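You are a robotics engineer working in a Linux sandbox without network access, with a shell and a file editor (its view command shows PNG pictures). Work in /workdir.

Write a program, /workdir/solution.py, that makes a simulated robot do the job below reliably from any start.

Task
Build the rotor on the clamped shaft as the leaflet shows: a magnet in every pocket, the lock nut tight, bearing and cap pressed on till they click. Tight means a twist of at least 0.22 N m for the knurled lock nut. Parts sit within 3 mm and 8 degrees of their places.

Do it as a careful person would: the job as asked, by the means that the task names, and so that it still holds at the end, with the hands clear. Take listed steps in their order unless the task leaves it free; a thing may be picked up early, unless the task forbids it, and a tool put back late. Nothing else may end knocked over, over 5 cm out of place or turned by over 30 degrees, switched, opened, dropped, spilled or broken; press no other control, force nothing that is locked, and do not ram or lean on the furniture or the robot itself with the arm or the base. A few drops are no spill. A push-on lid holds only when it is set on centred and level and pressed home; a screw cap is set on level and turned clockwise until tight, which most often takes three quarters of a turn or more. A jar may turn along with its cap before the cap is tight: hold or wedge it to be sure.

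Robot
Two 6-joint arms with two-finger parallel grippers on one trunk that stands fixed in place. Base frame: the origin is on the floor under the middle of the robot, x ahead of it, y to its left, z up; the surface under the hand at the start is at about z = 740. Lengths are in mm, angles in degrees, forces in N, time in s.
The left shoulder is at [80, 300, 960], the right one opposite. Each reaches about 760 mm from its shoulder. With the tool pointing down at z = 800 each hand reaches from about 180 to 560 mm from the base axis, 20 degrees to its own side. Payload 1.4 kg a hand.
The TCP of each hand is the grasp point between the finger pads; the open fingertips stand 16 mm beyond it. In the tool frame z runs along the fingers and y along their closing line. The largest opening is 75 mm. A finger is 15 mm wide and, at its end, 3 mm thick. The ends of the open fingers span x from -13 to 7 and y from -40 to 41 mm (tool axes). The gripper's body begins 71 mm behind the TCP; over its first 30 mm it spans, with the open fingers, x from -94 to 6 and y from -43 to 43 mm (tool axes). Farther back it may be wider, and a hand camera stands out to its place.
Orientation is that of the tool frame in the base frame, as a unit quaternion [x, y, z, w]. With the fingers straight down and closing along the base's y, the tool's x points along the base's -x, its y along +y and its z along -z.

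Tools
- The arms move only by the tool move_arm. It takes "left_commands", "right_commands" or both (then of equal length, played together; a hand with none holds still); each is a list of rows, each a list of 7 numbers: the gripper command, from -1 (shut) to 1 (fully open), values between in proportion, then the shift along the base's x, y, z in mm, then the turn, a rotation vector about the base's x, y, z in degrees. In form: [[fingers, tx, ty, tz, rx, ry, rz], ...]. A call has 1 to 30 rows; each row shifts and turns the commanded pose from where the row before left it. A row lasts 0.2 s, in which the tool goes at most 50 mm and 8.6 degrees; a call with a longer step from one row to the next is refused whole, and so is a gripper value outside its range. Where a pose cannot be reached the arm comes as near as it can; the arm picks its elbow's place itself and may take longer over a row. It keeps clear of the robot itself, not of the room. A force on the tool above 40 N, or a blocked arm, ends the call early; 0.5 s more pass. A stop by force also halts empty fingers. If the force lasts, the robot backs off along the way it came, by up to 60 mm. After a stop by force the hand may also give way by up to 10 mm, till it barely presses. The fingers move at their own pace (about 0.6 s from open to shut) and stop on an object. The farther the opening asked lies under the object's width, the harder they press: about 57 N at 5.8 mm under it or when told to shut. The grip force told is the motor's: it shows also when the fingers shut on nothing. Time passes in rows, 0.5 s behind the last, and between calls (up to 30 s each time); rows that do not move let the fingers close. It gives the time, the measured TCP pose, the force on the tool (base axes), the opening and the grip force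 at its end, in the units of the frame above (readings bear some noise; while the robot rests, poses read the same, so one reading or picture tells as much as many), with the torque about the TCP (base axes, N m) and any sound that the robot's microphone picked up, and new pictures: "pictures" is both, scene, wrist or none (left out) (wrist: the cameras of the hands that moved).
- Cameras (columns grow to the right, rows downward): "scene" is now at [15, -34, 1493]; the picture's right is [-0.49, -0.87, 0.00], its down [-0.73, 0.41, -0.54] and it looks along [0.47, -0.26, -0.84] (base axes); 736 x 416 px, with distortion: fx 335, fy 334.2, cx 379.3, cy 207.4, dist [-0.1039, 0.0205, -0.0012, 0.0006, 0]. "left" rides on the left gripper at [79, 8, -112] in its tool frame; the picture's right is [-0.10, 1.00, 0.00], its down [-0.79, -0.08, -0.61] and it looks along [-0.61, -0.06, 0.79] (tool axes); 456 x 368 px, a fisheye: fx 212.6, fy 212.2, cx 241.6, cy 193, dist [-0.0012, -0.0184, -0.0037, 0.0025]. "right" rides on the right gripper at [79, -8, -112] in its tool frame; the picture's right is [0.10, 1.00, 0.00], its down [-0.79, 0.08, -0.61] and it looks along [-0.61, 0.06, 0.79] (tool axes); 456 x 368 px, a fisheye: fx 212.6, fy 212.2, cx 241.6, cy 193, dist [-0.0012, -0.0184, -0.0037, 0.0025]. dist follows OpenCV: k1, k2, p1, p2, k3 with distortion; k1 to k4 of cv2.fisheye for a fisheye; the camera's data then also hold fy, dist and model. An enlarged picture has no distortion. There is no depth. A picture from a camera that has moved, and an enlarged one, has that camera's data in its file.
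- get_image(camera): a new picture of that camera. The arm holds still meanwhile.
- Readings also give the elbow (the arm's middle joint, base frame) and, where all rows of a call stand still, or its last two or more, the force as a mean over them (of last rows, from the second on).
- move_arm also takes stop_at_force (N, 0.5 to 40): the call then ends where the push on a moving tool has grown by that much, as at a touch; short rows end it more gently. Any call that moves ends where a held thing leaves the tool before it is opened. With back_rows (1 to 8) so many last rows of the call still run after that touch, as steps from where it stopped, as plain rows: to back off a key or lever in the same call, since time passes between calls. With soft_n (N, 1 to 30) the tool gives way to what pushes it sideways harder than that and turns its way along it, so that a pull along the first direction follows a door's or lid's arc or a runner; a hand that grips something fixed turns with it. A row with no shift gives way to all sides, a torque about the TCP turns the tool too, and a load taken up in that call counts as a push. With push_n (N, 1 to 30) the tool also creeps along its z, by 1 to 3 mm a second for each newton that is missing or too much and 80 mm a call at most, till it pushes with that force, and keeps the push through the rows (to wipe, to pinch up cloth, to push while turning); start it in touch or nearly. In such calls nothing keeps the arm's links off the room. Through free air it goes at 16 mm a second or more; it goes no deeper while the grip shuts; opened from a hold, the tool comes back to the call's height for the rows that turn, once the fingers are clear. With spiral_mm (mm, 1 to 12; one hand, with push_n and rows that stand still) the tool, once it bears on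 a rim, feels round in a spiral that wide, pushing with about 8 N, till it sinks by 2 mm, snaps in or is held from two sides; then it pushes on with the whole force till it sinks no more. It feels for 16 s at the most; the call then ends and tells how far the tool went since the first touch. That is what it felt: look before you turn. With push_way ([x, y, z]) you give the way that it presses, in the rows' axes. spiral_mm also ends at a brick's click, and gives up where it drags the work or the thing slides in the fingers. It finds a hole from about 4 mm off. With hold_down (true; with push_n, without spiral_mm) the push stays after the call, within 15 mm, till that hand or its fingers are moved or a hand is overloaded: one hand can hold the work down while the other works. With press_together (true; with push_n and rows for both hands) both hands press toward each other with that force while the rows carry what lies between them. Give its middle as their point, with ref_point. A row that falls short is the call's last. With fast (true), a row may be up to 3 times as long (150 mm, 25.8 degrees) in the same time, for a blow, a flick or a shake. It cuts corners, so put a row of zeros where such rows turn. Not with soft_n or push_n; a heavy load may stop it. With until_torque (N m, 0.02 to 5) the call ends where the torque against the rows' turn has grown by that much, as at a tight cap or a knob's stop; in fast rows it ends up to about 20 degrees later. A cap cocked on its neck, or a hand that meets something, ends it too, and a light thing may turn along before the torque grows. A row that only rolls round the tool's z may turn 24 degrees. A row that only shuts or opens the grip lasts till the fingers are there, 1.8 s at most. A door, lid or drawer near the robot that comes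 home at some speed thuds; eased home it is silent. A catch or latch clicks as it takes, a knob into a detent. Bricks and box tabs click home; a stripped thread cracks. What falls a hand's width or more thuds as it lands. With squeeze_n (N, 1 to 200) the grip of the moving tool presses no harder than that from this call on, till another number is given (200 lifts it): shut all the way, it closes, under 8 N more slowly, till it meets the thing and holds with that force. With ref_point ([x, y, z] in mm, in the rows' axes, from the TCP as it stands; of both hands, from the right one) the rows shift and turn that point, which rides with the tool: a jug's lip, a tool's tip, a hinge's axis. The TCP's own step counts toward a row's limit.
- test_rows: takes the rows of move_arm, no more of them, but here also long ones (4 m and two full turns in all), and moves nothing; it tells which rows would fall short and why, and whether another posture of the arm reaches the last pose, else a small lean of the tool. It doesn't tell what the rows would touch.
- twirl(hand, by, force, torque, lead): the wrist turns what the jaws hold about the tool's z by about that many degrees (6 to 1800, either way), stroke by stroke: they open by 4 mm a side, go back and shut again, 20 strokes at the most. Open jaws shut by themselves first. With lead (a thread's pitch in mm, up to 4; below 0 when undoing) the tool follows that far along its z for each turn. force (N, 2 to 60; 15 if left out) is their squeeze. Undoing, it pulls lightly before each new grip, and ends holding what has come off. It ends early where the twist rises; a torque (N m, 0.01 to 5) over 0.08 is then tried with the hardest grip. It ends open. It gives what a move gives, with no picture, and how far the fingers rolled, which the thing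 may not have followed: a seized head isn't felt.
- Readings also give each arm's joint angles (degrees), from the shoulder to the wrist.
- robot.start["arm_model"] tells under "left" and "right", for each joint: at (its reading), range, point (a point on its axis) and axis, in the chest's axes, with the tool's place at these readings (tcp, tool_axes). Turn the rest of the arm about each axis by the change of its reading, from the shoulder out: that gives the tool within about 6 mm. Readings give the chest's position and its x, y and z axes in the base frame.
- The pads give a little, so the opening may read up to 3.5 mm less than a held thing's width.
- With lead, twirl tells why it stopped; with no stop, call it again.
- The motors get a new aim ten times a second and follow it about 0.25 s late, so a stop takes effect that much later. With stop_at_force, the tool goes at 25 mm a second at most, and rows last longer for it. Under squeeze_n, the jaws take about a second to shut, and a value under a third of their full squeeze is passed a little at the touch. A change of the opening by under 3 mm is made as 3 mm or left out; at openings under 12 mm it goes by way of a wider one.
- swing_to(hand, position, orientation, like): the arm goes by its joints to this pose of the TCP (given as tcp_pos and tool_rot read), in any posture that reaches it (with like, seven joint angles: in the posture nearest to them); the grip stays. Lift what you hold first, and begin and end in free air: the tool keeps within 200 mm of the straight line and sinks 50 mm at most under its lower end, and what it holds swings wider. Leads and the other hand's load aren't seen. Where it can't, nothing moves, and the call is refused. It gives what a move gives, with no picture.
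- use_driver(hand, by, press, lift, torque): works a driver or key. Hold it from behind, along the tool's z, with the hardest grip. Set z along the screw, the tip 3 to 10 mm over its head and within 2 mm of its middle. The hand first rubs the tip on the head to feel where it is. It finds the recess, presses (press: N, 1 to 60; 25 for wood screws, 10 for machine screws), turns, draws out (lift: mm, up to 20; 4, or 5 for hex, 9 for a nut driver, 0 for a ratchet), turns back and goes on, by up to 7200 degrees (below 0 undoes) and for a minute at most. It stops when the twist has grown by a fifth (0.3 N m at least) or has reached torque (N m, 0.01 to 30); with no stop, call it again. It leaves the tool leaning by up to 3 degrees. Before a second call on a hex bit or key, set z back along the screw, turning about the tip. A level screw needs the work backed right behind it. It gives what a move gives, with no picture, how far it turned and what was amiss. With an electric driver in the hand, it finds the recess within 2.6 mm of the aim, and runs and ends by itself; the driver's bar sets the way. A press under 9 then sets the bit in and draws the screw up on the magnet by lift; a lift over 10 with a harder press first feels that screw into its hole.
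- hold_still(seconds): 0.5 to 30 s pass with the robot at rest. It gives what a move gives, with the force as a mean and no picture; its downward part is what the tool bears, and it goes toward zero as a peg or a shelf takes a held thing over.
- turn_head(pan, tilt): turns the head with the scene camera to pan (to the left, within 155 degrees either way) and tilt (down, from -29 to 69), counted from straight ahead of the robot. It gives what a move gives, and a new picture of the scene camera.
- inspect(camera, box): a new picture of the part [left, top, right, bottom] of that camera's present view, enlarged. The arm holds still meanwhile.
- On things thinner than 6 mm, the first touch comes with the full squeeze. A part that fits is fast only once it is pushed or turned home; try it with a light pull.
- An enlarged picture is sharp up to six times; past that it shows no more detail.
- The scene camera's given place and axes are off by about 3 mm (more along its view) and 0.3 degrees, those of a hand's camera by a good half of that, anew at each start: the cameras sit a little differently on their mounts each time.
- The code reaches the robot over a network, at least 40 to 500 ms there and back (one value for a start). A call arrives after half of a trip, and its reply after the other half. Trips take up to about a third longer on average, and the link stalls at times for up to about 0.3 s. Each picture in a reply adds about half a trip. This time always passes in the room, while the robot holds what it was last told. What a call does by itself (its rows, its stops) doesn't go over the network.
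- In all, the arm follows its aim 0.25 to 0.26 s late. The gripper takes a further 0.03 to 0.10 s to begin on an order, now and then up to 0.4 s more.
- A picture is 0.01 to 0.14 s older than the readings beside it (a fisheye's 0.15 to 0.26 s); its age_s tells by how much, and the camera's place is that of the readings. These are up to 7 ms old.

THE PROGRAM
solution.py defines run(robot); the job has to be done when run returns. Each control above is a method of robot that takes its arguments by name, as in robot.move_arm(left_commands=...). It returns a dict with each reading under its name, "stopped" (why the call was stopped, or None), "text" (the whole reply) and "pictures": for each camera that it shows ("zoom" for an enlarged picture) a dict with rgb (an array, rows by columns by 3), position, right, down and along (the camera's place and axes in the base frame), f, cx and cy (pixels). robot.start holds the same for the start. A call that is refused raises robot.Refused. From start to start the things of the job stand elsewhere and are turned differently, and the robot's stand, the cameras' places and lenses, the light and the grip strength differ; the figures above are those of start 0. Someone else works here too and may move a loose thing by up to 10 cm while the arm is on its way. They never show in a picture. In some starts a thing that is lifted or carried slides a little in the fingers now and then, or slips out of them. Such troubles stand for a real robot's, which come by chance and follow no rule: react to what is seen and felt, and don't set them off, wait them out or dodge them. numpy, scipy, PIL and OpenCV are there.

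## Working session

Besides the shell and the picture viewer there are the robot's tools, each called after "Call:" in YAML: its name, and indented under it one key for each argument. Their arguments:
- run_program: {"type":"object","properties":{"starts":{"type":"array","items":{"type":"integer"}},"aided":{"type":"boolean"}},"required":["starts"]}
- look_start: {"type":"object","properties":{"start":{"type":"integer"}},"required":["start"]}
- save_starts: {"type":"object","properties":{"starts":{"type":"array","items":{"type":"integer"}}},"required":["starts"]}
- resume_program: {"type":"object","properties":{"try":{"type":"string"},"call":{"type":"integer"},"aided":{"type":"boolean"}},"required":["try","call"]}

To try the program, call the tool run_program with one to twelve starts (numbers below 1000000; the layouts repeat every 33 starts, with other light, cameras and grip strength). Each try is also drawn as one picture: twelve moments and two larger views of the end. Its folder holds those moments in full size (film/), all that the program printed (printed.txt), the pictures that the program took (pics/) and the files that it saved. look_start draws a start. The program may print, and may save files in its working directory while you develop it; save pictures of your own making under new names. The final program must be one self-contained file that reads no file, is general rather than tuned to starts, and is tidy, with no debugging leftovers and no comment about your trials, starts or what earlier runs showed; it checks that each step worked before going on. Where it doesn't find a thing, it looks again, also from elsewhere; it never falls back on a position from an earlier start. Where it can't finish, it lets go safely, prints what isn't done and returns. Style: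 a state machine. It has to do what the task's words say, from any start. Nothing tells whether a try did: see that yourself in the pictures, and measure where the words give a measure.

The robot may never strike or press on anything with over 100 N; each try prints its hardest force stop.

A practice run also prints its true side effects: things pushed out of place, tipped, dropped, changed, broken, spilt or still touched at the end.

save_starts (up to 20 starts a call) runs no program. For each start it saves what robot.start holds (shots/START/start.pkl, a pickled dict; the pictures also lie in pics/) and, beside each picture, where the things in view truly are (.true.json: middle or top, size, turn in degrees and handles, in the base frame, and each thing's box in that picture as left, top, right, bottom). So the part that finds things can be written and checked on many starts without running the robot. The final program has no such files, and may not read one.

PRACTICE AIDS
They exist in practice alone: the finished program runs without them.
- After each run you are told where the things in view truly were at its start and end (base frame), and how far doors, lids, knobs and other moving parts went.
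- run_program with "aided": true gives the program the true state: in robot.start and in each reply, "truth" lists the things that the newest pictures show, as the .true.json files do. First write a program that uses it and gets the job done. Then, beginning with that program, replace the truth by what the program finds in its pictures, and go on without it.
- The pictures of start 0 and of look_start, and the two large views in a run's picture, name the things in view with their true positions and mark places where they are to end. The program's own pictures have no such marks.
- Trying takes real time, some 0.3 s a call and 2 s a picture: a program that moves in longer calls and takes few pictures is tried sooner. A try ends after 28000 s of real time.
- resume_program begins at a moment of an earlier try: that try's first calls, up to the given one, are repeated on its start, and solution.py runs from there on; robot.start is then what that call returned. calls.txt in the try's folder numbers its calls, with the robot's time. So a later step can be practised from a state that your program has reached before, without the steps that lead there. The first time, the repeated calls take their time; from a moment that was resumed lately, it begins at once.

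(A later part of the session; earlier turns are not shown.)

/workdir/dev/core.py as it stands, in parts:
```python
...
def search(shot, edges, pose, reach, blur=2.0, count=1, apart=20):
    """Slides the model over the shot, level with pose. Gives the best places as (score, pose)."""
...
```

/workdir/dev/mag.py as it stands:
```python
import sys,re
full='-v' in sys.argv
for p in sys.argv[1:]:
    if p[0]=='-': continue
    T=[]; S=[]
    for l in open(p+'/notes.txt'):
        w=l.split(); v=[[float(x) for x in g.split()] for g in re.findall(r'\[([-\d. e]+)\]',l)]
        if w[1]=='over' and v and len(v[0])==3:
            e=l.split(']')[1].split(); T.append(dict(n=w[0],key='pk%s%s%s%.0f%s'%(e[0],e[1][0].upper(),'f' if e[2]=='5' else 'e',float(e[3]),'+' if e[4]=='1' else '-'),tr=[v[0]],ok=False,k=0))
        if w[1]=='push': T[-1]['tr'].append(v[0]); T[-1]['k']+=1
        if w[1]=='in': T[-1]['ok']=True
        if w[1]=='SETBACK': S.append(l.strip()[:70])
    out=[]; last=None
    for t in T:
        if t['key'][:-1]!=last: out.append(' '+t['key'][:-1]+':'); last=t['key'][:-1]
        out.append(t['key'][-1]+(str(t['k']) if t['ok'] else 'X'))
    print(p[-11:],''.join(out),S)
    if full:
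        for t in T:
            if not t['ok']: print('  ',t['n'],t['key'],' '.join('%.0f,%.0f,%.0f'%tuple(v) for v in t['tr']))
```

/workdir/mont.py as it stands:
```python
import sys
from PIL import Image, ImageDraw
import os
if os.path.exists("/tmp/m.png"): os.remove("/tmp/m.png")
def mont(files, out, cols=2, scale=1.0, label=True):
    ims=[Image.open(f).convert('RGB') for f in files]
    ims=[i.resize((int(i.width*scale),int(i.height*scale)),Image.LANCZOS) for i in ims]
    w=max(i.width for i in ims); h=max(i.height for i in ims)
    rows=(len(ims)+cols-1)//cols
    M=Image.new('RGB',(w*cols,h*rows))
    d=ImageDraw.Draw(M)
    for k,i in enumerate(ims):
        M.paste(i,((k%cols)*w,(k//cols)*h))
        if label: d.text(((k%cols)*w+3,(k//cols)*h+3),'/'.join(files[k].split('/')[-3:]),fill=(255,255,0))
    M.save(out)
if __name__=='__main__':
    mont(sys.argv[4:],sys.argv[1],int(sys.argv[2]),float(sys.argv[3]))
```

Call:
run_program:
  starts: [5,1]

```text
start 5: the program ran to its end; ended at 1613 s after 881 calls; force stops 0; side effects: none; picture: runs/047_start5/film.png
truly, at the start (base frame, mm): balance disc middle [521.0, -267.0, 759.0], turned -90.0 degrees; rotor core middle [313.0, -110.0, 753.0], turned -64.0 degrees; magnet block middle [381.0, 150.0, 759.0], turned -81.0 degrees; magnet block middle [388.0, 105.0, 759.0], turned -81.0 degrees; magnet block middle [395.0, 60.0, 759.0], turned -81.0 degrees; magnet block middle [403.0, 14.0, 759.0], turned -81.0 degrees; magnet block middle [435.0, 159.0, 759.0], turned -81.0 degrees; magnet block middle [443.0, 114.0, 759.0], turned -81.0 degrees; balance disc middle [521.0, -362.0, 759.0], turned -90.0 degrees; rotor core middle [390.0, -429.0, 756.0], turned -120.0 degrees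; magnet block middle [450.0, 68.0, 759.0], turned -81.0 degrees; magnet block middle [457.0, 23.0, 759.0], turned -81.0 degrees; magnet block middle [490.0, 168.0, 759.0], turned -81.0 degrees; magnet block middle [497.0, 122.0, 759.0], turned -81.0 degrees; magnet block middle [504.0, 77.0, 759.0], turned -81.0 degrees; magnet block middle [511.0, 32.0, 759.0], turned -81.0 degrees
truly, at the end (base frame, mm): balance disc middle [455.0, -80.0, 786.0], turned -60.0 degrees; rotor core middle [455.0, -80.0, 802.0], turned -91.0 degrees; magnet block middle [466.0, -100.0, 802.0], turned -151.0 degrees; magnet block middle [466.0, -99.0, 827.0], turned -151.0 degrees; magnet block middle [444.0, -60.0, 827.0], turned -151.0 degrees; magnet block middle [444.0, -61.0, 802.0], turned 29.0 degrees; magnet block middle [433.0, -79.0, 827.0], turned -91.0 degrees; magnet block middle [444.0, -99.0, 802.0], turned -30.0 degrees; balance disc middle [455.0, -80.0, 843.0], turned -60.0 degrees; rotor core middle [455.0, -80.0, 828.0], turned -91.0 degrees; magnet block middle [477.0, -80.0, 827.0], turned -91.0 degrees; magnet block middle [477.0, -81.0, 802.0], turned -92.0 degrees; magnet block middle [444.0, -99.0, 827.0], turned -30.0 degrees; magnet block middle [466.0, -61.0, 802.0], turned -30.0 degrees; magnet block middle [433.0, -80.0, 802.0], turned -90.0 degrees; knurled lock nut middle [455.0, -80.0, 852.0], turned -168.0 degrees
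left 0 setbacks 1

start 1: the program ran to its end; ended at 1825 s after 874 calls; force stops 0; side effects: none; picture: runs/047_start1/film.png
truly, at the start (base frame, mm): balance disc middle [495.0, -304.0, 759.0], turned -88.0 degrees; rotor core middle [244.0, -306.0, 753.0], turned -48.0 degrees; magnet block middle [397.0, 166.0, 759.0], turned -82.0 degrees; magnet block middle [403.0, 120.0, 759.0], turned -82.0 degrees; magnet block middle [409.0, 75.0, 759.0], turned -82.0 degrees; magnet block middle [415.0, 29.0, 759.0], turned -82.0 degrees; magnet block middle [451.0, 173.0, 759.0], turned -82.0 degrees; magnet block middle [457.0, 127.0, 759.0], turned -82.0 degrees; balance disc middle [498.0, -399.0, 759.0], turned -88.0 degrees; rotor core middle [365.0, -306.0, 757.0], turned -72.0 degrees; magnet block middle [463.0, 82.0, 759.0], turned -82.0 degrees; magnet block middle [469.0, 36.0, 759.0], turned -82.0 degrees; magnet block middle [506.0, 180.0, 759.0], turned -82.0 degrees; magnet block middle [512.0, 135.0, 759.0], turned -82.0 degrees; magnet block middle [518.0, 89.0, 759.0], turned -82.0 degrees; magnet block middle [524.0, 44.0, 759.0], turned -82.0 degrees
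truly, at the end (base frame, mm): balance disc middle [405.0, -130.0, 786.0], turned -156.0 degrees; rotor core middle [405.0, -130.0, 802.0], turned -89.0 degrees; magnet block middle [382.0, -131.0, 827.0], turned -87.0 degrees; magnet block middle [427.0, -129.0, 827.0], turned -87.0 degrees; magnet block middle [393.0, -111.0, 827.0], turned -148.0 degrees; magnet block middle [416.0, -149.0, 802.0], turned -149.0 degrees; magnet block middle [427.0, -130.0, 802.0], turned 90.0 degrees; magnet block middle [394.0, -150.0, 827.0], turned -28.0 degrees; balance disc middle [405.0, -130.0, 843.0], turned -159.0 degrees; rotor core middle [405.0, -130.0, 828.0], turned -88.0 degrees; magnet block middle [393.0, -111.0, 802.0], turned -149.0 degrees; magnet block middle [417.0, -149.0, 827.0], turned -147.0 degrees; magnet block middle [383.0, -130.0, 802.0], turned -89.0 degrees; magnet block middle [415.0, -110.0, 827.0], turned -27.0 degrees; magnet block middle [416.0, -110.0, 802.0], turned -30.0 degrees; knurled lock nut middle [405.0, -130.0, 852.0], turned -23.0 degrees
left 0 setbacks 0
```

```bash
cd /workdir && python dev/mag.py -v runs/047_start5 runs/047_start1 | cut -c1-420; for r in 047_start5 047_start1; do grep "see magnet" runs/$r/notes.txt | awk '{printf "%s ",$4}'; echo; grep "seated\|twists\|squeeze\|press \|eased\| nut \[\|touch" runs/$r/notes.txt | cut -c1-110; grep -c stroke runs/$r/notes.txt; done
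```

```text
/047_start5  pk5Re5:+6 pk0Lf25:+6 pk4Lf25:+6 pk1Lf25:-6 pk2Re5:-6 pk3Re14:-6 pk5Rf9:+6 pk2Rf14:-6 pk4Lf25:+6 pk1Lf25:-6 pk0Lf25:+6 pk3Re20:-6 ['82 SETBACK the core is not where it was']
/047_start1  pk2Re6:+6 pk1Lf25:-6 pk0Lf25:+6 pk3Re4:-6 pk4Lf25:+6 pk5Rf25:+6 pk5Rf8:+6 pk2Rf14:+6 pk3Rf20:-6 pk0Lf25:+6 pk4Lf25:+6 pk1Lf25:-6 []
0.85 0.90 0.94 0.89 0.97 0.96 1.00 0.91 0.97 0.75 1.00 1.00 0.90 0.92 0.94 0.82 0.94 0.77 0.88 0.93 0.97 0.93 0.94 0.93 0.90 0.92 
73 touch 104.50 [1.2 1.5 100.4 y-0.2 t-0.1,-0.1] [-2.7 -1.5 -0.7]
79 seated disc 0.70 [1.1 0.6 1.5 y-0.0 t0.8,0.4]
121 seated disc 0.35 [0.9 -0.5 0.0 y0.0 t0.0,0.0]
126 touch 104.50 [0.5 -0.2 100.4 y-0.0 t0.1,0.1] [-0.7 -0.2 -2.2]
132 seated core 0.88 [0.5 -0.5 -0.3 y-0.2 t0.4,0.0]
377 seated core 0.82 [0.3 0.3 0.0 y-0.5 t0.0,0.0]
382 touch 104.50 [0.5 0.4 100.4 y-0.0 t0.1,-0.0] [ 1.8  2.  -3. ]
388 seated core 0.91 [0.1 -0.6 -0.1 y0.1 t0.3,0.0]
610 seated core 0.66 [0.4 0.5 -0.0 y-0.7 t0.0,0.0]
624 squeeze 57.40
629 seated disc 0.65 [0.3 -0.6 0.2 y0.0 t1.4,-0.3]
648 seated disc 0.50 [0.6 -0.8 0.0 y0.0 t0.0,-0.0]
652 touch 132.50 [-1.3 -0.8 133.1 y-0.0 t0.3,0.3] [0.2 0.1 2.8]
655 touch 121.50 [1.7 0.9 114.0 y-0.0 t-0.1,-0.2] [-2.2 -2.2 -2.6]
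656 nut [1.6 0.9 113.9 y-0.0 t0.0,-0.2] [ 0.9 -0.8  3.2]
805 twists [0.   0.09 0.23 0.26 0.36 0.44 0.64 0.51 0.53 0.64 0.67]
810 seated nut 0.76 [0.5 1.5 0.3 y-0.0 t-0.7,-1.0]
829 seated nut 0.76 [0.8 -0.2 0.0 y0.0 t-0.0,0.0]
833 touch 132.50 [-0.4 -1.0 133.0 y-0.1 t0.6,0.0] [0.3 0.9 4.7]
836 press 4 [1.4 -0.4 123.1 y0.1 t-0.1,0.1] [-1.  -0.4  4.2] None
837 press 8 [1.2 0.6 122.7 y-0.1 t0.4,-0.0] [-1.2 -0.4 10.4] None
838 press 12 [1.2 0.9 122.5 y-0.1 t0.1,0.0] [-1.2 -0.6 12.7] None
839 press 16 [1.5 0.7 122.0 y-0.1 t-0.0,-0.1] [-1.  -1.1 16.3] None
840 press 20 [1.4 1.3 121.5 y-0.0 t-0.1,-0.2] [-1.   0.  20.9] None
841 press 24 [2.8 1.3 119.6 y-0.1 t-0.1,-0.2] [-1.2 -0.6 23.6] snap
842 eased [1.0 0.8 122.1 y-0.2 t0.2,-0.0] [-5.1 -2.5  0.4]
847 seated bearing 0.82 [0.8 0.7 -0.5 y-0.0 t0.8,0.1]
866 seated bearing 0.73 [0.7 -0.2 0.0 y0.0 t0.0,-0.0]
870 touch 141.50 [0.8 -0.4 135.1 y-0.1 t0.0,-0.2] [ 0.8  0.2 -0.6]
871 press 4 [1.4 -0.5 133.1 y-0.2 t-0.1,-0.2] [-0.1 -0.5  3.6] None
872 press 8 [1.5 -1.0 132.7 y-0.1 t-0.1,-0.2] [ 0.1 -0.3  7.4] None
873 press 12 [1.8 -0.9 131.3 y-0.1 t-0.1,-0.3] [-0.9 -0.4 10.7] snap
874 eased [0.7 -0.8 132.5 y-0.2 t0.5,-0.1] [-0.6 -1.   0. ]
879 seated cap 0.96 [0.3 -0.0 -0.1 y0.0 t1.0,-0.4]
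19
0.85 0.87 0.94 0.88 1.00 0.95 1.00 0.96 1.00 1.00 0.94 0.96 0.94 0.93 0.94 0.75 0.97 0.68 0.82 0.84 0.94 0.95 0.97 0.96 0.97 0.98 
74 touch 104.50 [-0.5 -0.8 105.9 y-0.1 t0.2,-0.1] [0.4 0.1 5. ]
85 seated disc 0.74 [0.3 -1.0 2.0 y0.0 t0.1,-0.6]
104 seated disc 0.46 [-0.5 -0.1 -0.0 y0.0 t0.0,-0.0]
109 touch 104.50 [1.4 -0.2 99.7 y0.1 t-0.1,-0.3] [-1.6 -0.8 -2.8]
115 seated core 0.86 [0.2 0.1 0.3 y0.3 t0.2,0.2]
365 seated core 0.78 [0.3 -0.3 0.0 y1.2 t0.0,-0.0]
370 touch 104.50 [0.0 -1.1 100.6 y0.0 t-0.0,0.3] [-0.1  0.  -2.8]
376 seated core 0.92 [-0.1 -0.2 0.2 y0.2 t-0.1,-0.2]
598 seated core 0.66 [0.3 -0.6 0.0 y2.4 t-0.0,-0.0]
612 squeeze 57.20
617 seated disc 0.63 [0.5 0.3 0.3 y-0.0 t1.0,0.6]
636 seated disc 0.52 [0.8 -0.3 -0.0 y0.0 t0.0,-0.0]
640 touch 132.50 [-1.1 0.1 128.2 y-0.2 t0.0,0.1] [-0.8 -0.2 -0.7]
641 touch 121.50 [-0.0 0.2 117.5 y0.1 t0.4,0.1] [ 0.2 -0.1 -1.3]
642 nut [0.0 1.0 112.7 y0.1 t0.2,-0.0] [0.4 0.  4.4]
791 twists [0.   0.07 0.14 0.24 0.2  0.38 0.45 0.49 0.54 0.59 0.63]
796 seated nut 0.74 [0.2 1.5 0.5 y0.0 t0.2,-0.4]
815 seated nut 0.82 [0.1 -0.6 -0.0 y-0.0 t0.0,0.0]
819 touch 132.50 [0.6 0.1 132.6 y0.0 t0.1,-0.0] [-2.1 -0.5  2.8]
829 press 4 [0.3 -0.7 122.6 y0.6 t0.4,-0.3] [-0.5  0.6  5.4] None
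830 press 8 [0.5 -0.2 122.0 y0.3 t0.4,-0.4] [-0.9 -0.5  7.3] None
831 press 12 [0.4 -0.2 121.6 y0.4 t0.4,-0.4] [ 0.5  0.6 11.7] None
832 press 16 [0.7 -0.0 120.9 y0.4 t0.2,-0.4] [ 0.3  0.2 16.3] None
833 press 20 [1.1 0.4 120.4 y0.4 t0.2,-0.6] [ 0.   0.8 18.8] None
834 press 24 [1.8 0.4 119.1 y0.4 t0.0,-0.7] [ 0.3  1.2 21. ] snap
835 eased [0.8 -1.0 122.0 y0.4 t0.4,-0.3] [-2.2 -0.1  0.8]
840 seated bearing 0.96 [-0.0 -0.8 0.9 y0.0 t0.4,-1.0]
859 seated bearing 0.79 [0.4 -0.3 0.0 y0.0 t0.0,-0.0]
863 touch 141.50 [0.1 0.4 137.1 y-0.1 t-0.0,-0.1] [0.7 0.3 0. ]
864 press 4 [0.3 0.6 133.1 y0.2 t-0.1,-0.1] [-0.2  0.6  4.2] None
865 press 8 [0.4 0.5 132.6 y0.0 t-0.2,-0.1] [1.2 0.9 7.4] None
866 press 12 [0.9 -0.0 130.9 y0.2 t-0.2,0.2] [ 1.   0.5 11.9] snap
867 eased [0.0 -0.2 132.8 y0.4 t0.3,0.1] [2.3 2.9 2.3]
872 seated cap 0.98 [0.3 -0.1 0.5 y0.0 t0.7,-1.0]
19
```

View /workdir/runs/047_start5/film.png

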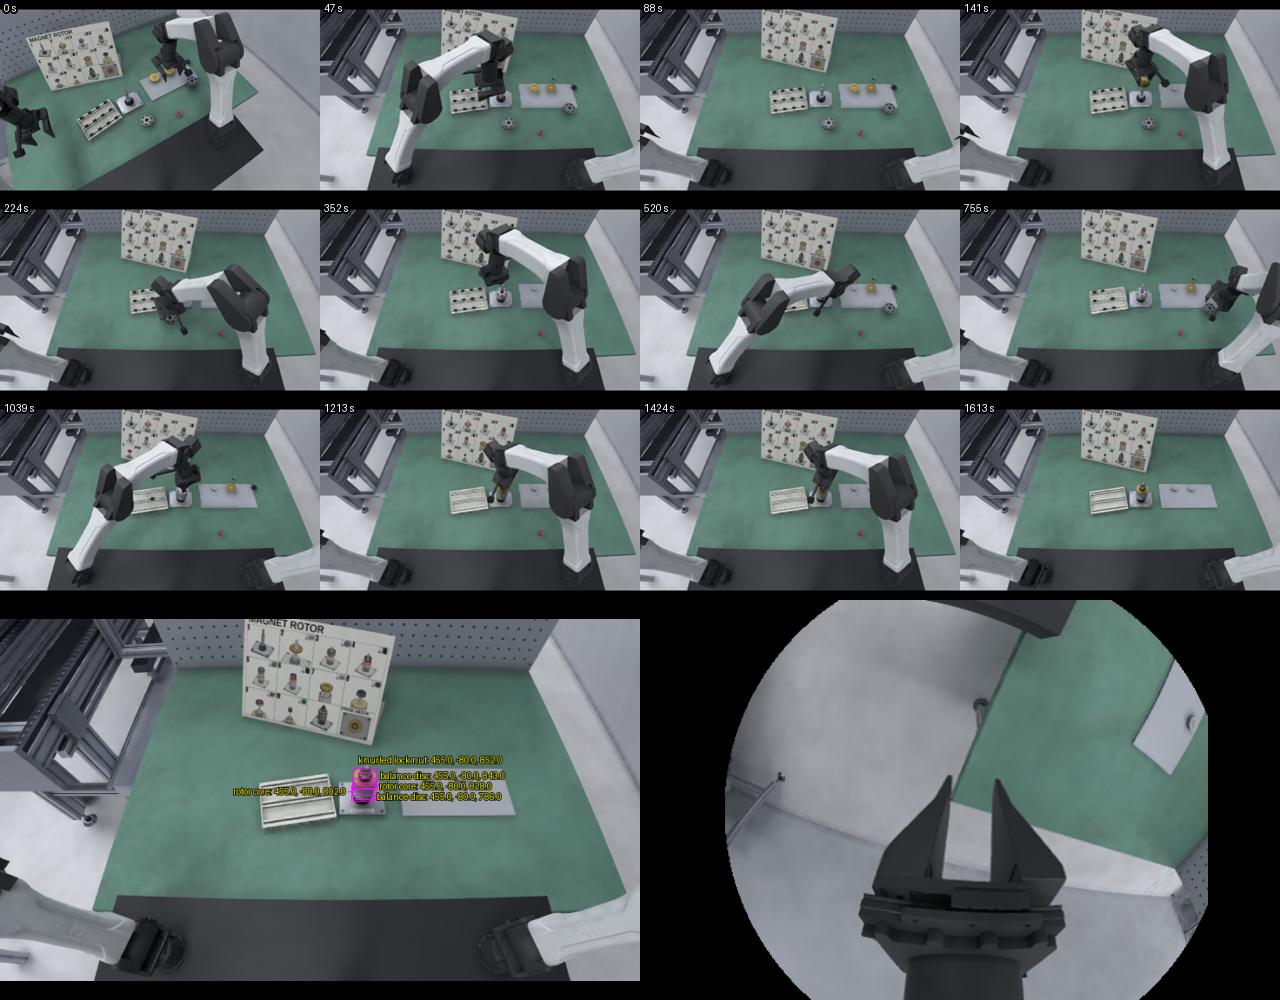

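```bash
cd /workdir/runs && for f in $(grep -l "left the tool" */log.txt); do grep -B2 "left the tool" $f | cut -c1-150 | sed "s/^/${f:0:11} /" | sed 's/F\[.*\] w/w/; s/stopped in//; s/(.*//' ; done | cut -c1-140 | head -40; grep "until_torque" 047_start5/log.txt 047_start1/log.txt | sed 's/.*T\[//; s/\].*//' | awk -F, '{printf "%s",$3}'
```

```text
025_start14 137 t268 move_ r n1 g-1.00 [0.0, 0.0, 0.0, 0.0, 0.0, 0.0]  p[450.9, -365.2, 774.3] w57.0 
025_start14 138 t270 move_ r n4 g-1.00 [-0.4, -0.6, 29.8, -0.1, -0.1, -0.0]  p[444.6, -365.6, 794.0] w57.0 
025_start14 139 t272 move_ r n11 g-1.00 [-7.0, 0.9, 134.4, 0.4, 1.3, -0.2]  p[440.2, -365.2, 860.2] w0.0 {'stopped': 'st
034_start14 441 t823 move_ r n1 g-1.00 [0.0, 0.0, 0.0, 0.0, 0.0, 0.0]  p[391.7, -121.3, 762.7] w28.5 
034_start14 442 t824 move_ r n5 g-1.00 [3.3, 1.8, 36.8, 0.5, -0.8, -0.0]  p[392.2, -120.0, 793.7] w20.5 
034_start14 443 t825 move_ r n12 g-1.00 [-4.0, -1.1, 146.7, 0.0, -0.1, 0.1]  p[393.1, -121.2, 794.9] w0.0 {'stopped': 'stop
 0.06 0.06 0.05 0.06 0.05 0.04 0.08 0.06 0.02 0.11 0.08 0.06 0.06 0.06 0.03 0.07 0.02 0.0 -0.02 0.01 0.03 0.03 0.04 0.05 0.03 0.03 0.03 0.05 0.07 0.02 0.08 0.02 0.07 0.07 0.03 0.02 0.04 -0.11sed: -e expression #1, char 17: unknown option to 's'
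```

```bash
cd /workdir/runs && grep -B3 "left the tool" 041_start2/log.txt | sed 's/F\[.*\] w/w/' | cut -c1-130; grep -A8 "^137 SETB" 041_start2/notes.txt | cut -c1-110; grep -h "^1[23][0-9] \(plan\|held\|grip\)" 041_start2/notes.txt | cut -c1-130; echo; grep " held" 04[1-7]*/notes.txt | python -c "
import sys,re
for l in sys.stdin:
    m=re.search(r'held ([\d.]+) \[([-\d.]+) ([-\d.]+) ([-\d.]+) y([-\d.]+) t([-\d.]+),([-\d.]+)',l)
    v=[float(x) for x in m.groups()]
    if v[0]>.7 and (abs(v[3])>3.3 or max(map(abs,v[4:]))>3): print(l.strip().replace('/notes.txt',''))"
```

```text
134 t319 move_ r n2 g0.81 [-0.8, 1.7, -5.5, 0.3, -0.1, 0.2]  p[284.0, 49.8, 772.2] w67.5 
135 t321 move_ r n1 g-1.00 [0.0, 0.0, 0.0, 0.0, 0.0, 0.0]  p[283.4, 48.9, 771.8] w57.4 
136 t323 move_ r n5 g-1.00 [1.1, 1.9, 37.3, 0.4, -0.3, -0.0]  p[280.7, 45.9, 795.1] w57.4 
137 t324 move_ r n9 g-1.00 [-4.9, -6.4, 137.3, -1.1, 0.6, 0.1]  p[279.9, 45.4, 875.6] w0.0 {'stopped': 'stopped in row 6 (right ha
137 SETBACK the right arm was stopped: stopped in row 6 (right hand): the held thing left the tool; the comman
137 == recover 18
149 overview
150 stock core 0.85 1.00 [281.5 29.7 739.9 y71.8 t0.1,-0.0]
151 stock core 0.82 1.00 [264.2 -183.7 739.9 y-102.0 t-0.1,-0.1]
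152 stock disc 0.69 0.54 [522.2 -218.9 757.1 y0.0 t-0.2,0.2]
153 stock disc 0.16 0.22 [506.8 -477.9 757.0 y-0.0 t-0.0,-0.0]
154 stock bearing 0.71 0.84 [528.6 -371.5 740.1 y0.0 t-0.4,0.3]
155 stock cap 0.86 0.98 [521.1 -489.2 739.9 y0.0 t-0.1,0.1]
127 plan core 0.14 right [0.9 2.4 27.6 y70.0 t-5.1,-13.9] [291.0 41.2 739.8 y70.2 t0.2,0.0] None False
135 grip 57.40 [-0.5 -0.3 0.1 y0.1 t0.1,0.1]

041_start0:119 held 1.00 [-0.0 1.8 0.5 y-0.3 t-3.1,-1.1]
041_start0:144 held 1.00 [-0.5 0.3 1.5 y0.1 t-4.0,-0.3]
041_start0:169 held 1.00 [0.0 0.2 1.5 y0.2 t-4.9,-0.8]
041_start0:195 held 1.00 [1.3 0.8 4.6 y0.2 t-4.8,0.0]
041_start1:121 held 0.97 [1.7 -0.8 5.2 y-0.1 t-3.7,-0.0]Traceback (most recent call last):
  File "<string>", line 5, in <module>
    v=[float(x) for x in m.groups()]
                         ^^^^^^^^
AttributeError: 'NoneType' object has no attribute 'groups'
```

Call:
run_program:
  starts: [14,2,4,6,7,8]

```text
start 14: the program ran to its end; ended at 472 s after 220 calls; force stops 3, the hardest at 71 N; side effects: none; picture: runs/048_start14/film.png
truly, at the start (base frame, mm): balance disc middle [474.0, -272.0, 759.0], turned -103.0 degrees; rotor core middle [535.0, -18.0, 753.0], turned 0.0 degrees; magnet block middle [333.0, 241.0, 759.0], turned -70.0 degrees; magnet block middle [349.0, 198.0, 759.0], turned -70.0 degrees; magnet block middle [365.0, 155.0, 759.0], turned -70.0 degrees; magnet block middle [380.0, 112.0, 759.0], turned -70.0 degrees; magnet block middle [385.0, 260.0, 759.0], turned -70.0 degrees; magnet block middle [401.0, 217.0, 759.0], turned -70.0 degrees; balance disc middle [452.0, -364.0, 759.0], turned -103.0 degrees; rotor core middle [313.0, -73.0, 753.0], turned -149.0 degrees; magnet block middle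 [416.0, 174.0, 759.0], turned -70.0 degrees; magnet block middle [432.0, 130.0, 759.0], turned -70.0 degrees; magnet block middle [437.0, 279.0, 759.0], turned -70.0 degrees; magnet block middle [452.0, 236.0, 759.0], turned -70.0 degrees; magnet block middle [468.0, 193.0, 759.0], turned -70.0 degrees; magnet block middle [484.0, 149.0, 759.0], turned -70.0 degrees
truly, at the end (base frame, mm): balance disc middle [455.0, -30.0, 787.0], turned -80.0 degrees; rotor core middle [455.0, -30.0, 802.0], turned -83.0 degrees; magnet block middle [302.0, 303.0, 747.0], turned 70.0 degrees; magnet block middle [349.0, 198.0, 759.0], turned -70.0 degrees; magnet block middle [364.0, 155.0, 759.0], turned -70.0 degrees; magnet block middle [380.0, 111.0, 759.0], turned -70.0 degrees; magnet block middle [463.0, -9.0, 802.0], turned -22.0 degrees; magnet block middle [400.0, 217.0, 759.0], turned -70.0 degrees; balance disc middle [452.0, -364.0, 759.0], turned -103.0 degrees; rotor core middle [313.0, -73.0, 753.0], turned -149.0 degrees; magnet block middle [416.0, 174.0, 759.0], turned -70.0 degrees; magnet block middle [432.0, 130.0, 759.0], turned -70.0 degrees; magnet block middle [436.0, 279.0, 759.0], turned -70.0 degrees; magnet block middle [452.0, 236.0, 759.0], turned -70.0 degrees; magnet block middle [483.0, 149.0, 759.0], turned -70.0 degrees; knurled lock nut middle [466.0, -129.0, 746.0], turned -17.0 degrees
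left 16 setbacks 3

start 2: the program ran to its end; ended at 772 s after 322 calls; force stops 0; side effects: none; picture: runs/048_start2/film.png
truly, at the start (base frame, mm): balance disc middle [521.0, -217.0, 759.0], turned -90.0 degrees; rotor core middle [263.0, -183.0, 753.0], turned -12.0 degrees; magnet block middle [489.0, 313.0, 759.0], turned -118.0 degrees; magnet block middle [468.0, 272.0, 759.0], turned -118.0 degrees; magnet block middle [447.0, 231.0, 759.0], turned -118.0 degrees; magnet block middle [425.0, 190.0, 759.0], turned -118.0 degrees; magnet block middle [538.0, 287.0, 759.0], turned -118.0 degrees; magnet block middle [517.0, 246.0, 759.0], turned -118.0 degrees; balance disc middle [521.0, -312.0, 759.0], turned -90.0 degrees; rotor core middle [627.0, -414.0, 753.0], turned 53.0 degrees; magnet block middle [495.0, 206.0, 759.0], turned -118.0 degrees; magnet block middle [474.0, 165.0, 759.0], turned -118.0 degrees; magnet block middle [587.0, 262.0, 759.0], turned -118.0 degrees; magnet block middle [565.0, 221.0, 759.0], turned -118.0 degrees; magnet block middle [544.0, 180.0, 759.0], turned -118.0 degrees; magnet block middle [523.0, 139.0, 759.0], turned -118.0 degrees
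truly, at the end (base frame, mm): balance disc middle [521.0, -217.0, 759.0], turned -90.0 degrees; rotor core middle [455.0, -30.0, 802.0], turned -86.0 degrees; magnet block middle [487.0, 314.0, 759.0], turned -117.0 degrees; magnet block middle [433.0, -31.0, 802.0], turned 94.0 degrees; magnet block middle [445.0, -50.0, 802.0], turned 153.0 degrees; magnet block middle [424.0, 191.0, 759.0], turned -117.0 degrees; magnet block middle [536.0, 288.0, 759.0], turned -117.0 degrees; magnet block middle [515.0, 247.0, 759.0], turned -117.0 degrees; balance disc middle [455.0, -30.0, 787.0], turned -97.0 degrees; rotor core middle [286.0, 42.0, 753.0], turned 161.0 degrees; magnet block middle [462.0, 195.0, 748.0], turned 3.0 degrees; magnet block middle [473.0, 166.0, 759.0], turned -117.0 degrees; magnet block middle [465.0, -10.0, 802.0], turned 154.0 degrees; magnet block middle [564.0, 222.0, 759.0], turned -117.0 degrees; magnet block middle [522.0, 140.0, 759.0], turned -117.0 degrees; knurled lock nut middle [498.0, -437.0, 751.0], turned 145.0 degrees
left 13 setbacks 3

start 4: the program ran to its end; ended at 1671 s after 877 calls; force stops 0; side effects: none; picture: runs/048_start4/film.png
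truly, at the start (base frame, mm): balance disc middle [485.0, -173.0, 759.0], turned -88.0 degrees; rotor core middle [450.0, -550.0, 753.0], turned -142.0 degrees; magnet block middle [553.0, 281.0, 759.0], turned -120.0 degrees; magnet block middle [530.0, 241.0, 759.0], turned -120.0 degrees; magnet block middle [507.0, 201.0, 759.0], turned -120.0 degrees; magnet block middle [484.0, 161.0, 759.0], turned -120.0 degrees; magnet block middle [600.0, 254.0, 759.0], turned -120.0 degrees; magnet block middle [578.0, 214.0, 759.0], turned -120.0 degrees; balance disc middle [489.0, -268.0, 759.0], turned -88.0 degrees; rotor core middle [524.0, -367.0, 758.0], turned 84.0 degrees; magnet block middle [555.0, 174.0, 759.0], turned -120.0 degrees; magnet block middle [532.0, 134.0, 759.0], turned -120.0 degrees; magnet block middle [648.0, 227.0, 759.0], turned -120.0 degrees; magnet block middle [625.0, 187.0, 759.0], turned -120.0 degrees; magnet block middle [603.0, 147.0, 759.0], turned -120.0 degrees; magnet block middle [580.0, 107.0, 759.0], turned -120.0 degrees
truly, at the end (base frame, mm): balance disc middle [455.0, -30.0, 786.0], turned -105.0 degrees; rotor core middle [455.0, -30.0, 802.0], turned -86.0 degrees; magnet block middle [443.0, -11.0, 827.0], turned -148.0 degrees; magnet block middle [466.0, -11.0, 827.0], turned 153.0 degrees; magnet block middle [467.0, -49.0, 802.0], turned -147.0 degrees; magnet block middle [445.0, -50.0, 802.0], turned 152.0 degrees; magnet block middle [477.0, -29.0, 827.0], turned 93.0 degrees; balance disc middle [455.0, -30.0, 843.0], turned -119.0 degrees; rotor core middle [455.0, -30.0, 828.0], turned -88.0 degrees; magnet block middle [467.0, -49.0, 827.0], turned -148.0 degrees; knurled lock nut middle [455.0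, -30.0, 852.0], turned 82.0 degrees; red-sealed bearing middle [455.0, -30.0, 866.0], turned -157.0 degrees; encoder cap middle [206.0, -161.0, 747.0], turned -69.0 degrees
left 1 setbacks 3

start 6: the program ran to its end; ended at 1838 s after 862 calls; force stops 0; side effects: none; picture: runs/048_start6/film.png
truly, at the start (base frame, mm): balance disc middle [533.0, -291.0, 759.0], turned -86.0 degrees; rotor core middle [593.0, 0.0, 753.0], turned 39.0 degrees; magnet block middle [359.0, 220.0, 759.0], turned -72.0 degrees; magnet block middle [373.0, 176.0, 759.0], turned -72.0 degrees; magnet block middle [387.0, 133.0, 759.0], turned -72.0 degrees; magnet block middle [402.0, 89.0, 759.0], turned -72.0 degrees; magnet block middle [411.0, 237.0, 759.0], turned -72.0 degrees; magnet block middle [425.0, 194.0, 759.0], turned -72.0 degrees; balance disc middle [541.0, -386.0, 759.0], turned -86.0 degrees; rotor core middle [340.0, -483.0, 753.0], turned 100.0 degrees; magnet block middle [439.0, 150.0, 759.0], turned -72.0 degrees; magnet block middle [454.0, 106.0, 759.0], turned -72.0 degrees; magnet block middle [463.0, 254.0, 759.0], turned -72.0 degrees; magnet block middle [477.0, 211.0, 759.0], turned -72.0 degrees; magnet block middle [492.0, 167.0, 759.0], turned -72.0 degrees; magnet block middle [506.0, 123.0, 759.0], turned -72.0 degrees
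truly, at the end (base frame, mm): balance disc middle [455.0, -80.0, 786.0], turned -128.0 degrees; rotor core middle [455.0, -80.0, 828.0], turned -93.0 degrees; magnet block middle [433.0, -79.0, 802.0], turned -91.0 degrees; magnet block middle [477.0, -81.0, 827.0], turned -93.0 degrees; magnet block middle [477.0, -81.0, 802.0], turned -92.0 degrees; magnet block middle [465.0, -100.0, 827.0], turned -152.0 degrees; magnet block middle [467.0, -61.0, 827.0], turned -32.0 degrees; magnet block middle [432.0, -79.0, 827.0], turned -93.0 degrees; balance disc middle [455.0, -80.0, 843.0], turned -129.0 degrees; rotor core middle [455.0, -80.0, 802.0], turned -92.0 degrees; magnet block middle [444.0, -60.0, 827.0], turned -153.0 degrees; magnet block middle [465.0, -100.0, 802.0], turned -153.0 degrees; magnet block middle [443.0, -99.0, 802.0], turned -32.0 degrees; magnet block middle [445.0, -60.0, 802.0], turned -152.0 degrees; magnet block middle [443.0, -99.0, 827.0], turned -33.0 degrees; knurled lock nut middle [455.0, -80.0, 852.0], turned 71.0 degrees
left 0 setbacks 0

start 7: the program ran to its end; ended at 830 s after 390 calls; force stops 0; side effects: ro magnet11 is still touched; picture: runs/048_start7/film.png
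truly, at the start (base frame, mm): balance disc middle [416.0, -115.0, 759.0], turned -74.0 degrees; rotor core middle [557.0, 78.0, 753.0], turned 84.0 degrees; magnet block middle [476.0, 286.0, 759.0], turned -67.0 degrees; magnet block middle [493.0, 244.0, 759.0], turned -67.0 degrees; magnet block middle [511.0, 201.0, 759.0], turned -67.0 degrees; magnet block middle [529.0, 159.0, 759.0], turned -67.0 degrees; magnet block middle [526.0, 307.0, 759.0], turned -67.0 degrees; magnet block middle [544.0, 265.0, 759.0], turned -67.0 degrees; balance disc middle [442.0, -207.0, 759.0], turned -74.0 degrees; rotor core middle [592.0, -73.0, 753.0], turned -42.0 degrees; magnet block middle [562.0, 222.0, 759.0], turned -67.0 degrees; magnet block middle [580.0, 180.0, 759.0], turned -67.0 degrees; magnet block middle [577.0, 329.0, 759.0], turned -67.0 degrees; magnet block middle [595.0, 286.0, 759.0], turned -67.0 degrees; magnet block middle [613.0, 244.0, 759.0], turned -67.0 degrees; magnet block middle [630.0, 201.0, 759.0], turned -67.0 degrees
truly, at the end (base frame, mm): balance disc middle [416.0, -116.0, 759.0], turned -74.0 degrees; rotor core middle [286.0, 55.0, 753.0], turned -30.0 degrees; magnet block middle [476.0, 286.0, 759.0], turned -67.0 degrees; magnet block middle [494.0, 244.0, 759.0], turned -67.0 degrees; magnet block middle [441.0, 88.0, 802.0], turned 37.0 degrees; magnet block middle [432.0, 67.0, 802.0], turned -83.0 degrees; magnet block middle [527.0, 308.0, 759.0], turned -67.0 degrees; magnet block middle [545.0, 266.0, 759.0], turned -67.0 degrees; balance disc middle [455.0, 70.0, 787.0], turned -51.0 degrees; rotor core middle [455.0, 70.0, 802.0], turned -83.0 degrees; magnet block middle [463.0, 91.0, 802.0], turned -23.0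 degrees; magnet block middle [468.0, 52.0, 802.0], turned 37.0 degrees; magnet block middle [446.0, 50.0, 802.0], turned -23.0 degrees; magnet block middle [595.0, 287.0, 759.0], turned -67.0 degrees; magnet block middle [613.0, 245.0, 759.0], turned -67.0 degrees; magnet block middle [442.0, 86.0, 838.0], turned -142.0 degrees
left 13 setbacks 2

start 8: the program ran to its end; ended at 911 s after 347 calls; force stops 0; side effects: none; picture: runs/048_start8/film.png
truly, at the start (base frame, mm): balance disc middle [577.0, -179.0, 759.0], turned -65.0 degrees; rotor core middle [381.0, -16.0, 753.0], turned -140.0 degrees; magnet block middle [391.0, 274.0, 759.0], turned -113.0 degrees; magnet block middle [373.0, 231.0, 759.0], turned -113.0 degrees; magnet block middle [355.0, 189.0, 759.0], turned -113.0 degrees; magnet block middle [337.0, 147.0, 759.0], turned -113.0 degrees; magnet block middle [442.0, 252.0, 759.0], turned -113.0 degrees; magnet block middle [424.0, 210.0, 759.0], turned -113.0 degrees; balance disc middle [617.0, -266.0, 759.0], turned -65.0 degrees; rotor core middle [363.0, -200.0, 753.0], turned -23.0 degrees; magnet block middle [406.0, 167.0, 759.0], turned -113.0 degrees; magnet block middle [388.0, 125.0, 759.0], turned -113.0 degrees; magnet block middle [492.0, 230.0, 759.0], turned -113.0 degrees; magnet block middle [474.0, 188.0, 759.0], turned -113.0 degrees; magnet block middle [456.0, 146.0, 759.0], turned -113.0 degrees; magnet block middle [438.0, 104.0, 759.0], turned -113.0 degrees
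truly, at the end (base frame, mm): balance disc middle [577.0, -179.0, 759.0], turned -65.0 degrees; rotor core middle [505.0, -30.0, 802.0], turned -87.0 degrees; magnet block middle [482.0, -31.0, 802.0], turned 93.0 degrees; magnet block middle [373.0, 231.0, 759.0], turned -113.0 degrees; magnet block middle [517.0, -49.0, 802.0], turned -147.0 degrees; magnet block middle [337.0, 147.0, 759.0], turned -113.0 degrees; magnet block middle [515.0, -10.0, 802.0], turned 153.0 degrees; magnet block middle [424.0, 210.0, 759.0], turned -113.0 degrees; balance disc middle [505.0, -30.0, 787.0], turned -75.0 degrees; rotor core middle [363.0, -200.0, 753.0], turned -23.0 degrees; magnet block middle [279.0, -29.0, 753.0], turned -90.0 degrees; magnet block middle [388.0, 125.0, 759.0], turned -113.0 degrees; magnet block middle [494.0, -50.0, 802.0], turned 153.0 degrees; magnet block middle [492.0, -11.0, 802.0], turned -146.0 degrees; magnet block middle [456.0, 146.0, 759.0], turned -113.0 degrees; magnet block middle [438.0, 104.0, 759.0], turned -113.0 degrees
left 12 setbacks 3
```

```bash
cd /workdir && python dev/mag.py -v runs/048_* | cut -c1-330; for r in 14 2; do grep -B2 "left the tool\|force" runs/048_start$r/log.txt | sed 's/F\[.*\] w/w/; s/move_//; s/\[[^]]*\]//' | cut -c1-130; done; grep "see cap\|plan cap" runs/048_start4/notes.txt | cut -c1-120;  grep -B3 SETB runs/048_start8/notes.txt | cut -c1-130 | head -9
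```

```text
048_start14  pk5Lf25:+6 pk4Lf25:+6 ['152 SETBACK the left arm was stopped: stopped in row 5 (left hand): th', '155 SETBACK the left arm was stopped: stopped in row 2 (left hand): th', '220 SETBACK the left arm was stopped: stopped in row 6 (left hand): th']
/048_start2  pk5Lf25:+6 pk1Lf25:-6 pk0Lf25:+6 pk4Lf25:+6 ['217 SETBACK the left arm was stopped: stopped in row 4 (left hand): th', '303 SETBACK no magnet is to be seen', '322 SETBACK no magnet is to be seen']
/048_start4  pk1Lf25:-6 pk4Lf25:+6 pk0Le20:+6 pk2Rf35:+6 pk5Le19:+6 pk3Le25:+6 pk0Lf15:+6 pk4Lf14:+6 pk1Lf19:-6 pk5Lf19:+6 pk3Lf31:+6 pk2Le29:-6 ['839 SETBACK the grip on the cap missed', '858 SETBACK the cap is not where it was', '877 SETBACK the cap is not where it was']
/048_start6  pk4Lf25:+6 pk3Rf25:-6 pk1Lf25:-6 pk0Lf25:+6 pk5Le20:-6 pk2Rf36:+6 pk2Rf14:-6 pk4Lf25:+6 pk0Lf25:+6 pk1Lf25:-6 pk3Rf31:-6 pk5Le20:+6 []
/048_start7  pk0Lf20:+6 pk1Lf20:+6 pk5Lf20:+6 pk4Lf20:+6 pk2Lf25:-6 pk5Le28:+X-X+X ['236 SETBACK the core is not to be seen', '390 SETBACK the magnet does not go into its pocket']
   342 pk5Le28+ -1,5,6 -1,6,-1 0,6,-1 2,8,-1 3,9,-2 4,13,-2 3,12,-2 3,10,-1 2,6,-0 4,5,-1 1,11,-1 2,8,-2
   360 pk5Le28- -1,6,6 -1,6,0 2,7,-2 4,9,-2 6,13,-2 6,13,-2 4,12,-1 4,9,-1 0,5,-0 4,6,-1 2,12,-0 2,9,-1
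   378 pk5Le28+ -0,5,5 -1,5,-0 1,5,-1 1,8,-1 3,10,-1 4,14,-1 4,13,-1 4,11,-1 2,7,-0 4,6,-1 1,14,-0 3,10,-1
/048_start8  pk4Lf25:+6 pk2Rf25:-8 pk1Lf25:-6 pk0Lf25:+6 pk5Lf31:+6 ['248 SETBACK no magnet is to be seen', '327 SETBACK no magnet is to be seen', '347 SETBACK no magnet is to be seen']
149 t322  l n1 g-0.65   p[440.4, -2.5, 831.8] w12.2 
150 t324  l n3 g-0.65   p[439.0, -1.3, 832.8] w12.2 
152 t326  l n5 g-0.65   p[438.8, -4.4, 833.3] w11.5 {'stopped': 'stopped in row 5 (left hand): the force on the tool passed its li
153 t327  l n5 g-0.65   p[437.2, -3.2, 839.7] w12.5 {'stops so far': '1, the hardest at 44 N'}
154 t329  l n1 g1.00   p[424.2, 3.9, 834.9] w40.3 {'stopped': 'stopped in row 1 (left hand): the force on the tool passed its limi
155 t330  l n30 g1.00   p[414.4, 9.0, 838.3] w64.0 {'stopped': 'stopped in row 2 (left hand): the force on the tool passed its lim
--
218 t468  l n1 g-1.00   p[325.5, 244.8, 781.6] w3.8 {'stops so far': '3, the hardest at 71 N'}
219 t470  l n5 g-1.00   p[326.9, 244.5, 813.2] w3.8 {'stops so far': '3, the hardest at 71 N'}
220 t472  l n6 g-1.00   p[327.5, 243.5, 929.2] w0.0 {'stopped': 'stopped in row 6 (left hand): the held thing left the tool; the c
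215 t511  l n1 g-1.00   p[489.5, 199.6, 780.5] w3.8 
216 t513  l n5 g-1.00   p[489.8, 199.8, 811.4] w3.8 
217 t514  l n6 g-1.00   p[489.3, 200.9, 893.2] w0.0 {'stopped': 'stopped in row 4 (left hand): the held thing left the tool; the c
828 plan cap 2.55 right [0.6 1.6 21.4 y-110.0 t-3.4,-9.3] [205.9 -165.6 740.0 y-0.0 t0.1,0.1] None False
832 see cap 1.00 [-6.5 -4.6 2.0 y0.0 t0.2,-0.3]
836 see cap 0.96 [1.1 1.6 -0.6 y0.0 t-0.2,-0.2]
854 plan cap 2.53 right [0.6 1.6 21.4 y-110.0 t-3.4,-9.3] [205.9 -165.6 740.0 y-0.0 t0.1,0.1] None False
858 see cap 0.17 [18.7 12.0 0.4 y-0.0 t-0.1,-0.1]
873 plan cap 2.56 right [0.6 1.6 21.4 y-110.0 t-3.4,-9.3] [205.9 -165.5 740.0 y-0.0 t0.0,0.1] None False
877 see cap 0.00 [-41.4 -24.3 -0.1 y-0.0 t-0.0,-0.1]
245 == check_pocket 14
247 core 0.71 [-0.2 -0.4 1.5 y2.4 t0.1,-0.3]
248 == choose 13
248 SETBACK no magnet is to be seen
--
324 == check_pocket 13
326 core 0.85 [-0.5 -1.6 1.2 y3.4 t0.2,-0.1]
327 == choose 12
327 SETBACK no magnet is to be seen
```

```bash
cd /workdir && awk '$1>=146 && $1<=155' runs/048_start14/log.txt | cut -c1-175; awk '$1>=128 && $1<=152' runs/048_start14/notes.txt | grep -v push | cut -c1-110; awk '$1>=836 && $1<=841' runs/048_start4/log.txt | cut -c1-165; python mont.py /tmp/a.png 4 0.7 $(ls runs/048_start14/sh/01[35]*core.jpg | tail -2) runs/048_start4/sh/083[26]_see.jpg runs/048_start4/sh/0858_see.jpg runs/048_start7/sh/0236_core.jpg
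```

```text
146 t319 move_ l n4 g-1.00 [16.3, -8.3, 3.9, 2.2, 6.6, 0.7]  p[440.9, -6.8, 830.5] F[-0.9, 3.0, 0.0] T[0.01, -0.05, 0.05] w3.8 
147 t320 move_ l n5 g-1.00 [14.8, 0.2, 11.1, -0.5, -3.6, 0.7]  p[443.0, -5.9, 831.9] F[-2.9, 2.7, -2.4] T[-0.27, -0.31, 0.0] w3.8 
148 t321 move_ l n1 g-1.00 [-1.4, 0.9, -4.3, 0.7, 0.5, 0.2]  p[444.0, -5.3, 832.1] F[1.7, -2.5, 0.0] T[-0.17, -0.28, 0.02] w3.8 
149 t322 move_ l n1 g-0.65 [0.0, 0.0, 0.0, 0.0, 0.0, 0.0]  p[440.4, -2.5, 831.8] F[-3.8, 2.8, 0.7] T[-0.76, -0.94, -0.02] w12.2 
150 t324 move_ l n3 g-0.65 [-2.7, 3.5, 24.9, 0.8, 0.5, 0.7]  p[439.0, -1.3, 832.8] F[-8.0, 6.0, -9.9] T[-1.0, -1.53, 0.05] w12.2 
152 t326 move_ l n5 g-0.65 [-1.5, 1.3, 79.8, -1.9, -2.5, 1.6]  p[438.8, -4.4, 833.3] F[-8.8, 5.8, -1.7] T[-2.14, -2.92, -0.18] w11.5 {'stopped': 'stopped in row 5 (left hand):
153 t327 move_ l n5 g-0.65 [-0.0, 0.1, 103.4, -5.0, -6.3, -0.0]  p[437.2, -3.2, 839.7] F[7.9, -7.3, -24.0] T[-1.07, -1.9, -0.05] w12.5 {'stops so far': '1, the hardest at 44 N
154 t329 move_ l n1 g1.00 [0.0, 0.0, 0.0, 0.0, 0.0, 0.0]  p[424.2, 3.9, 834.9] F[-1.5, 4.2, -2.4] T[-0.14, -0.45, -0.03] w40.3 {'stopped': 'stopped in row 1 (left hand): the f
155 t330 move_ l n30 g1.00 [-293.2, 556.5, 28.9, -17.3, 9.6, 36.1]  p[414.4, 9.0, 838.3] F[-5.4, 4.0, -1.2] T[-1.94, -2.48, -0.28] w64.0 {'stopped': 'stopped in row 2 (left ha
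130 grip 3.80 [0.1 0.3 -0.5 y0.1 t0.3,0.0]
132 == carry 17
133 held 1.00 [-0.1 -0.9 0.7 y-0.2 t-0.2,-0.0]
133 carry 2.36 5 0
133 == insert_magnet 17
136 held 0.92 [-0.1 0.1 0.0 y-0.5 t-0.0,0.0]
137 core 0.84 [0.4 0.7 0.5 y0.0 t0.2,0.0]
140 over [-0.93  5.2   7.77] 5 left 5 25.33 1
147 in [0.9 1.2 -17.5 y0.4 t-0.7,0.0]
149 == check_pocket 17
151 core 0.62 [1.3 -1.0 1.4 y4.6 t0.2,0.0]
152 SETBACK the left arm was stopped: stopped in row 5 (left hand): the force on the tool passed its limit at 
152 == recover 17
837 t1580 move_ r n6 g-0.25 [-12.4, -12.2, -20.8, -2.5, 2.1, -0.2]  p[203.1, -135.4, 797.1] F[0.1, -0.4, 0.6] T[-0.02, -0.01, 0.0] w27.7 {'right hand out of reach, a
838 t1581 move_ r n3 g-0.25 [-5.0, -2.5, -9.2, -0.8, 0.9, -0.3]  p[203.1, -135.4, 797.1] F[-0.9, -0.2, 0.3] T[-0.02, 0.03, 0.01] w27.7 {'right hand out of reach, app
839 t1582 move_ r n1 g-1.00 [0.0, 0.0, 0.0, 0.0, 0.0, 0.0]  p[202.8, -135.5, 796.8] F[-1.8, -0.4, 0.1] T[0.0, -0.01, 0.0] w0.0 
840 t1584 move_ r n8 g-1.00 [11.0, 15.5, 167.8, -0.1, 0.3, -0.1]  p[213.2, -118.9, 961.5] F[-0.2, -0.5, -1.7] T[0.06, -0.03, 0.0] w0.0 
841 t1586 move_ r n1 g1.00 [0.0, 0.0, 0.0, 0.0, 0.0, 0.0]  p[213.1, -118.5, 962.6] F[-0.2, -0.8, -0.6] T[0.0, -0.01, -0.01] w74.5 
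```

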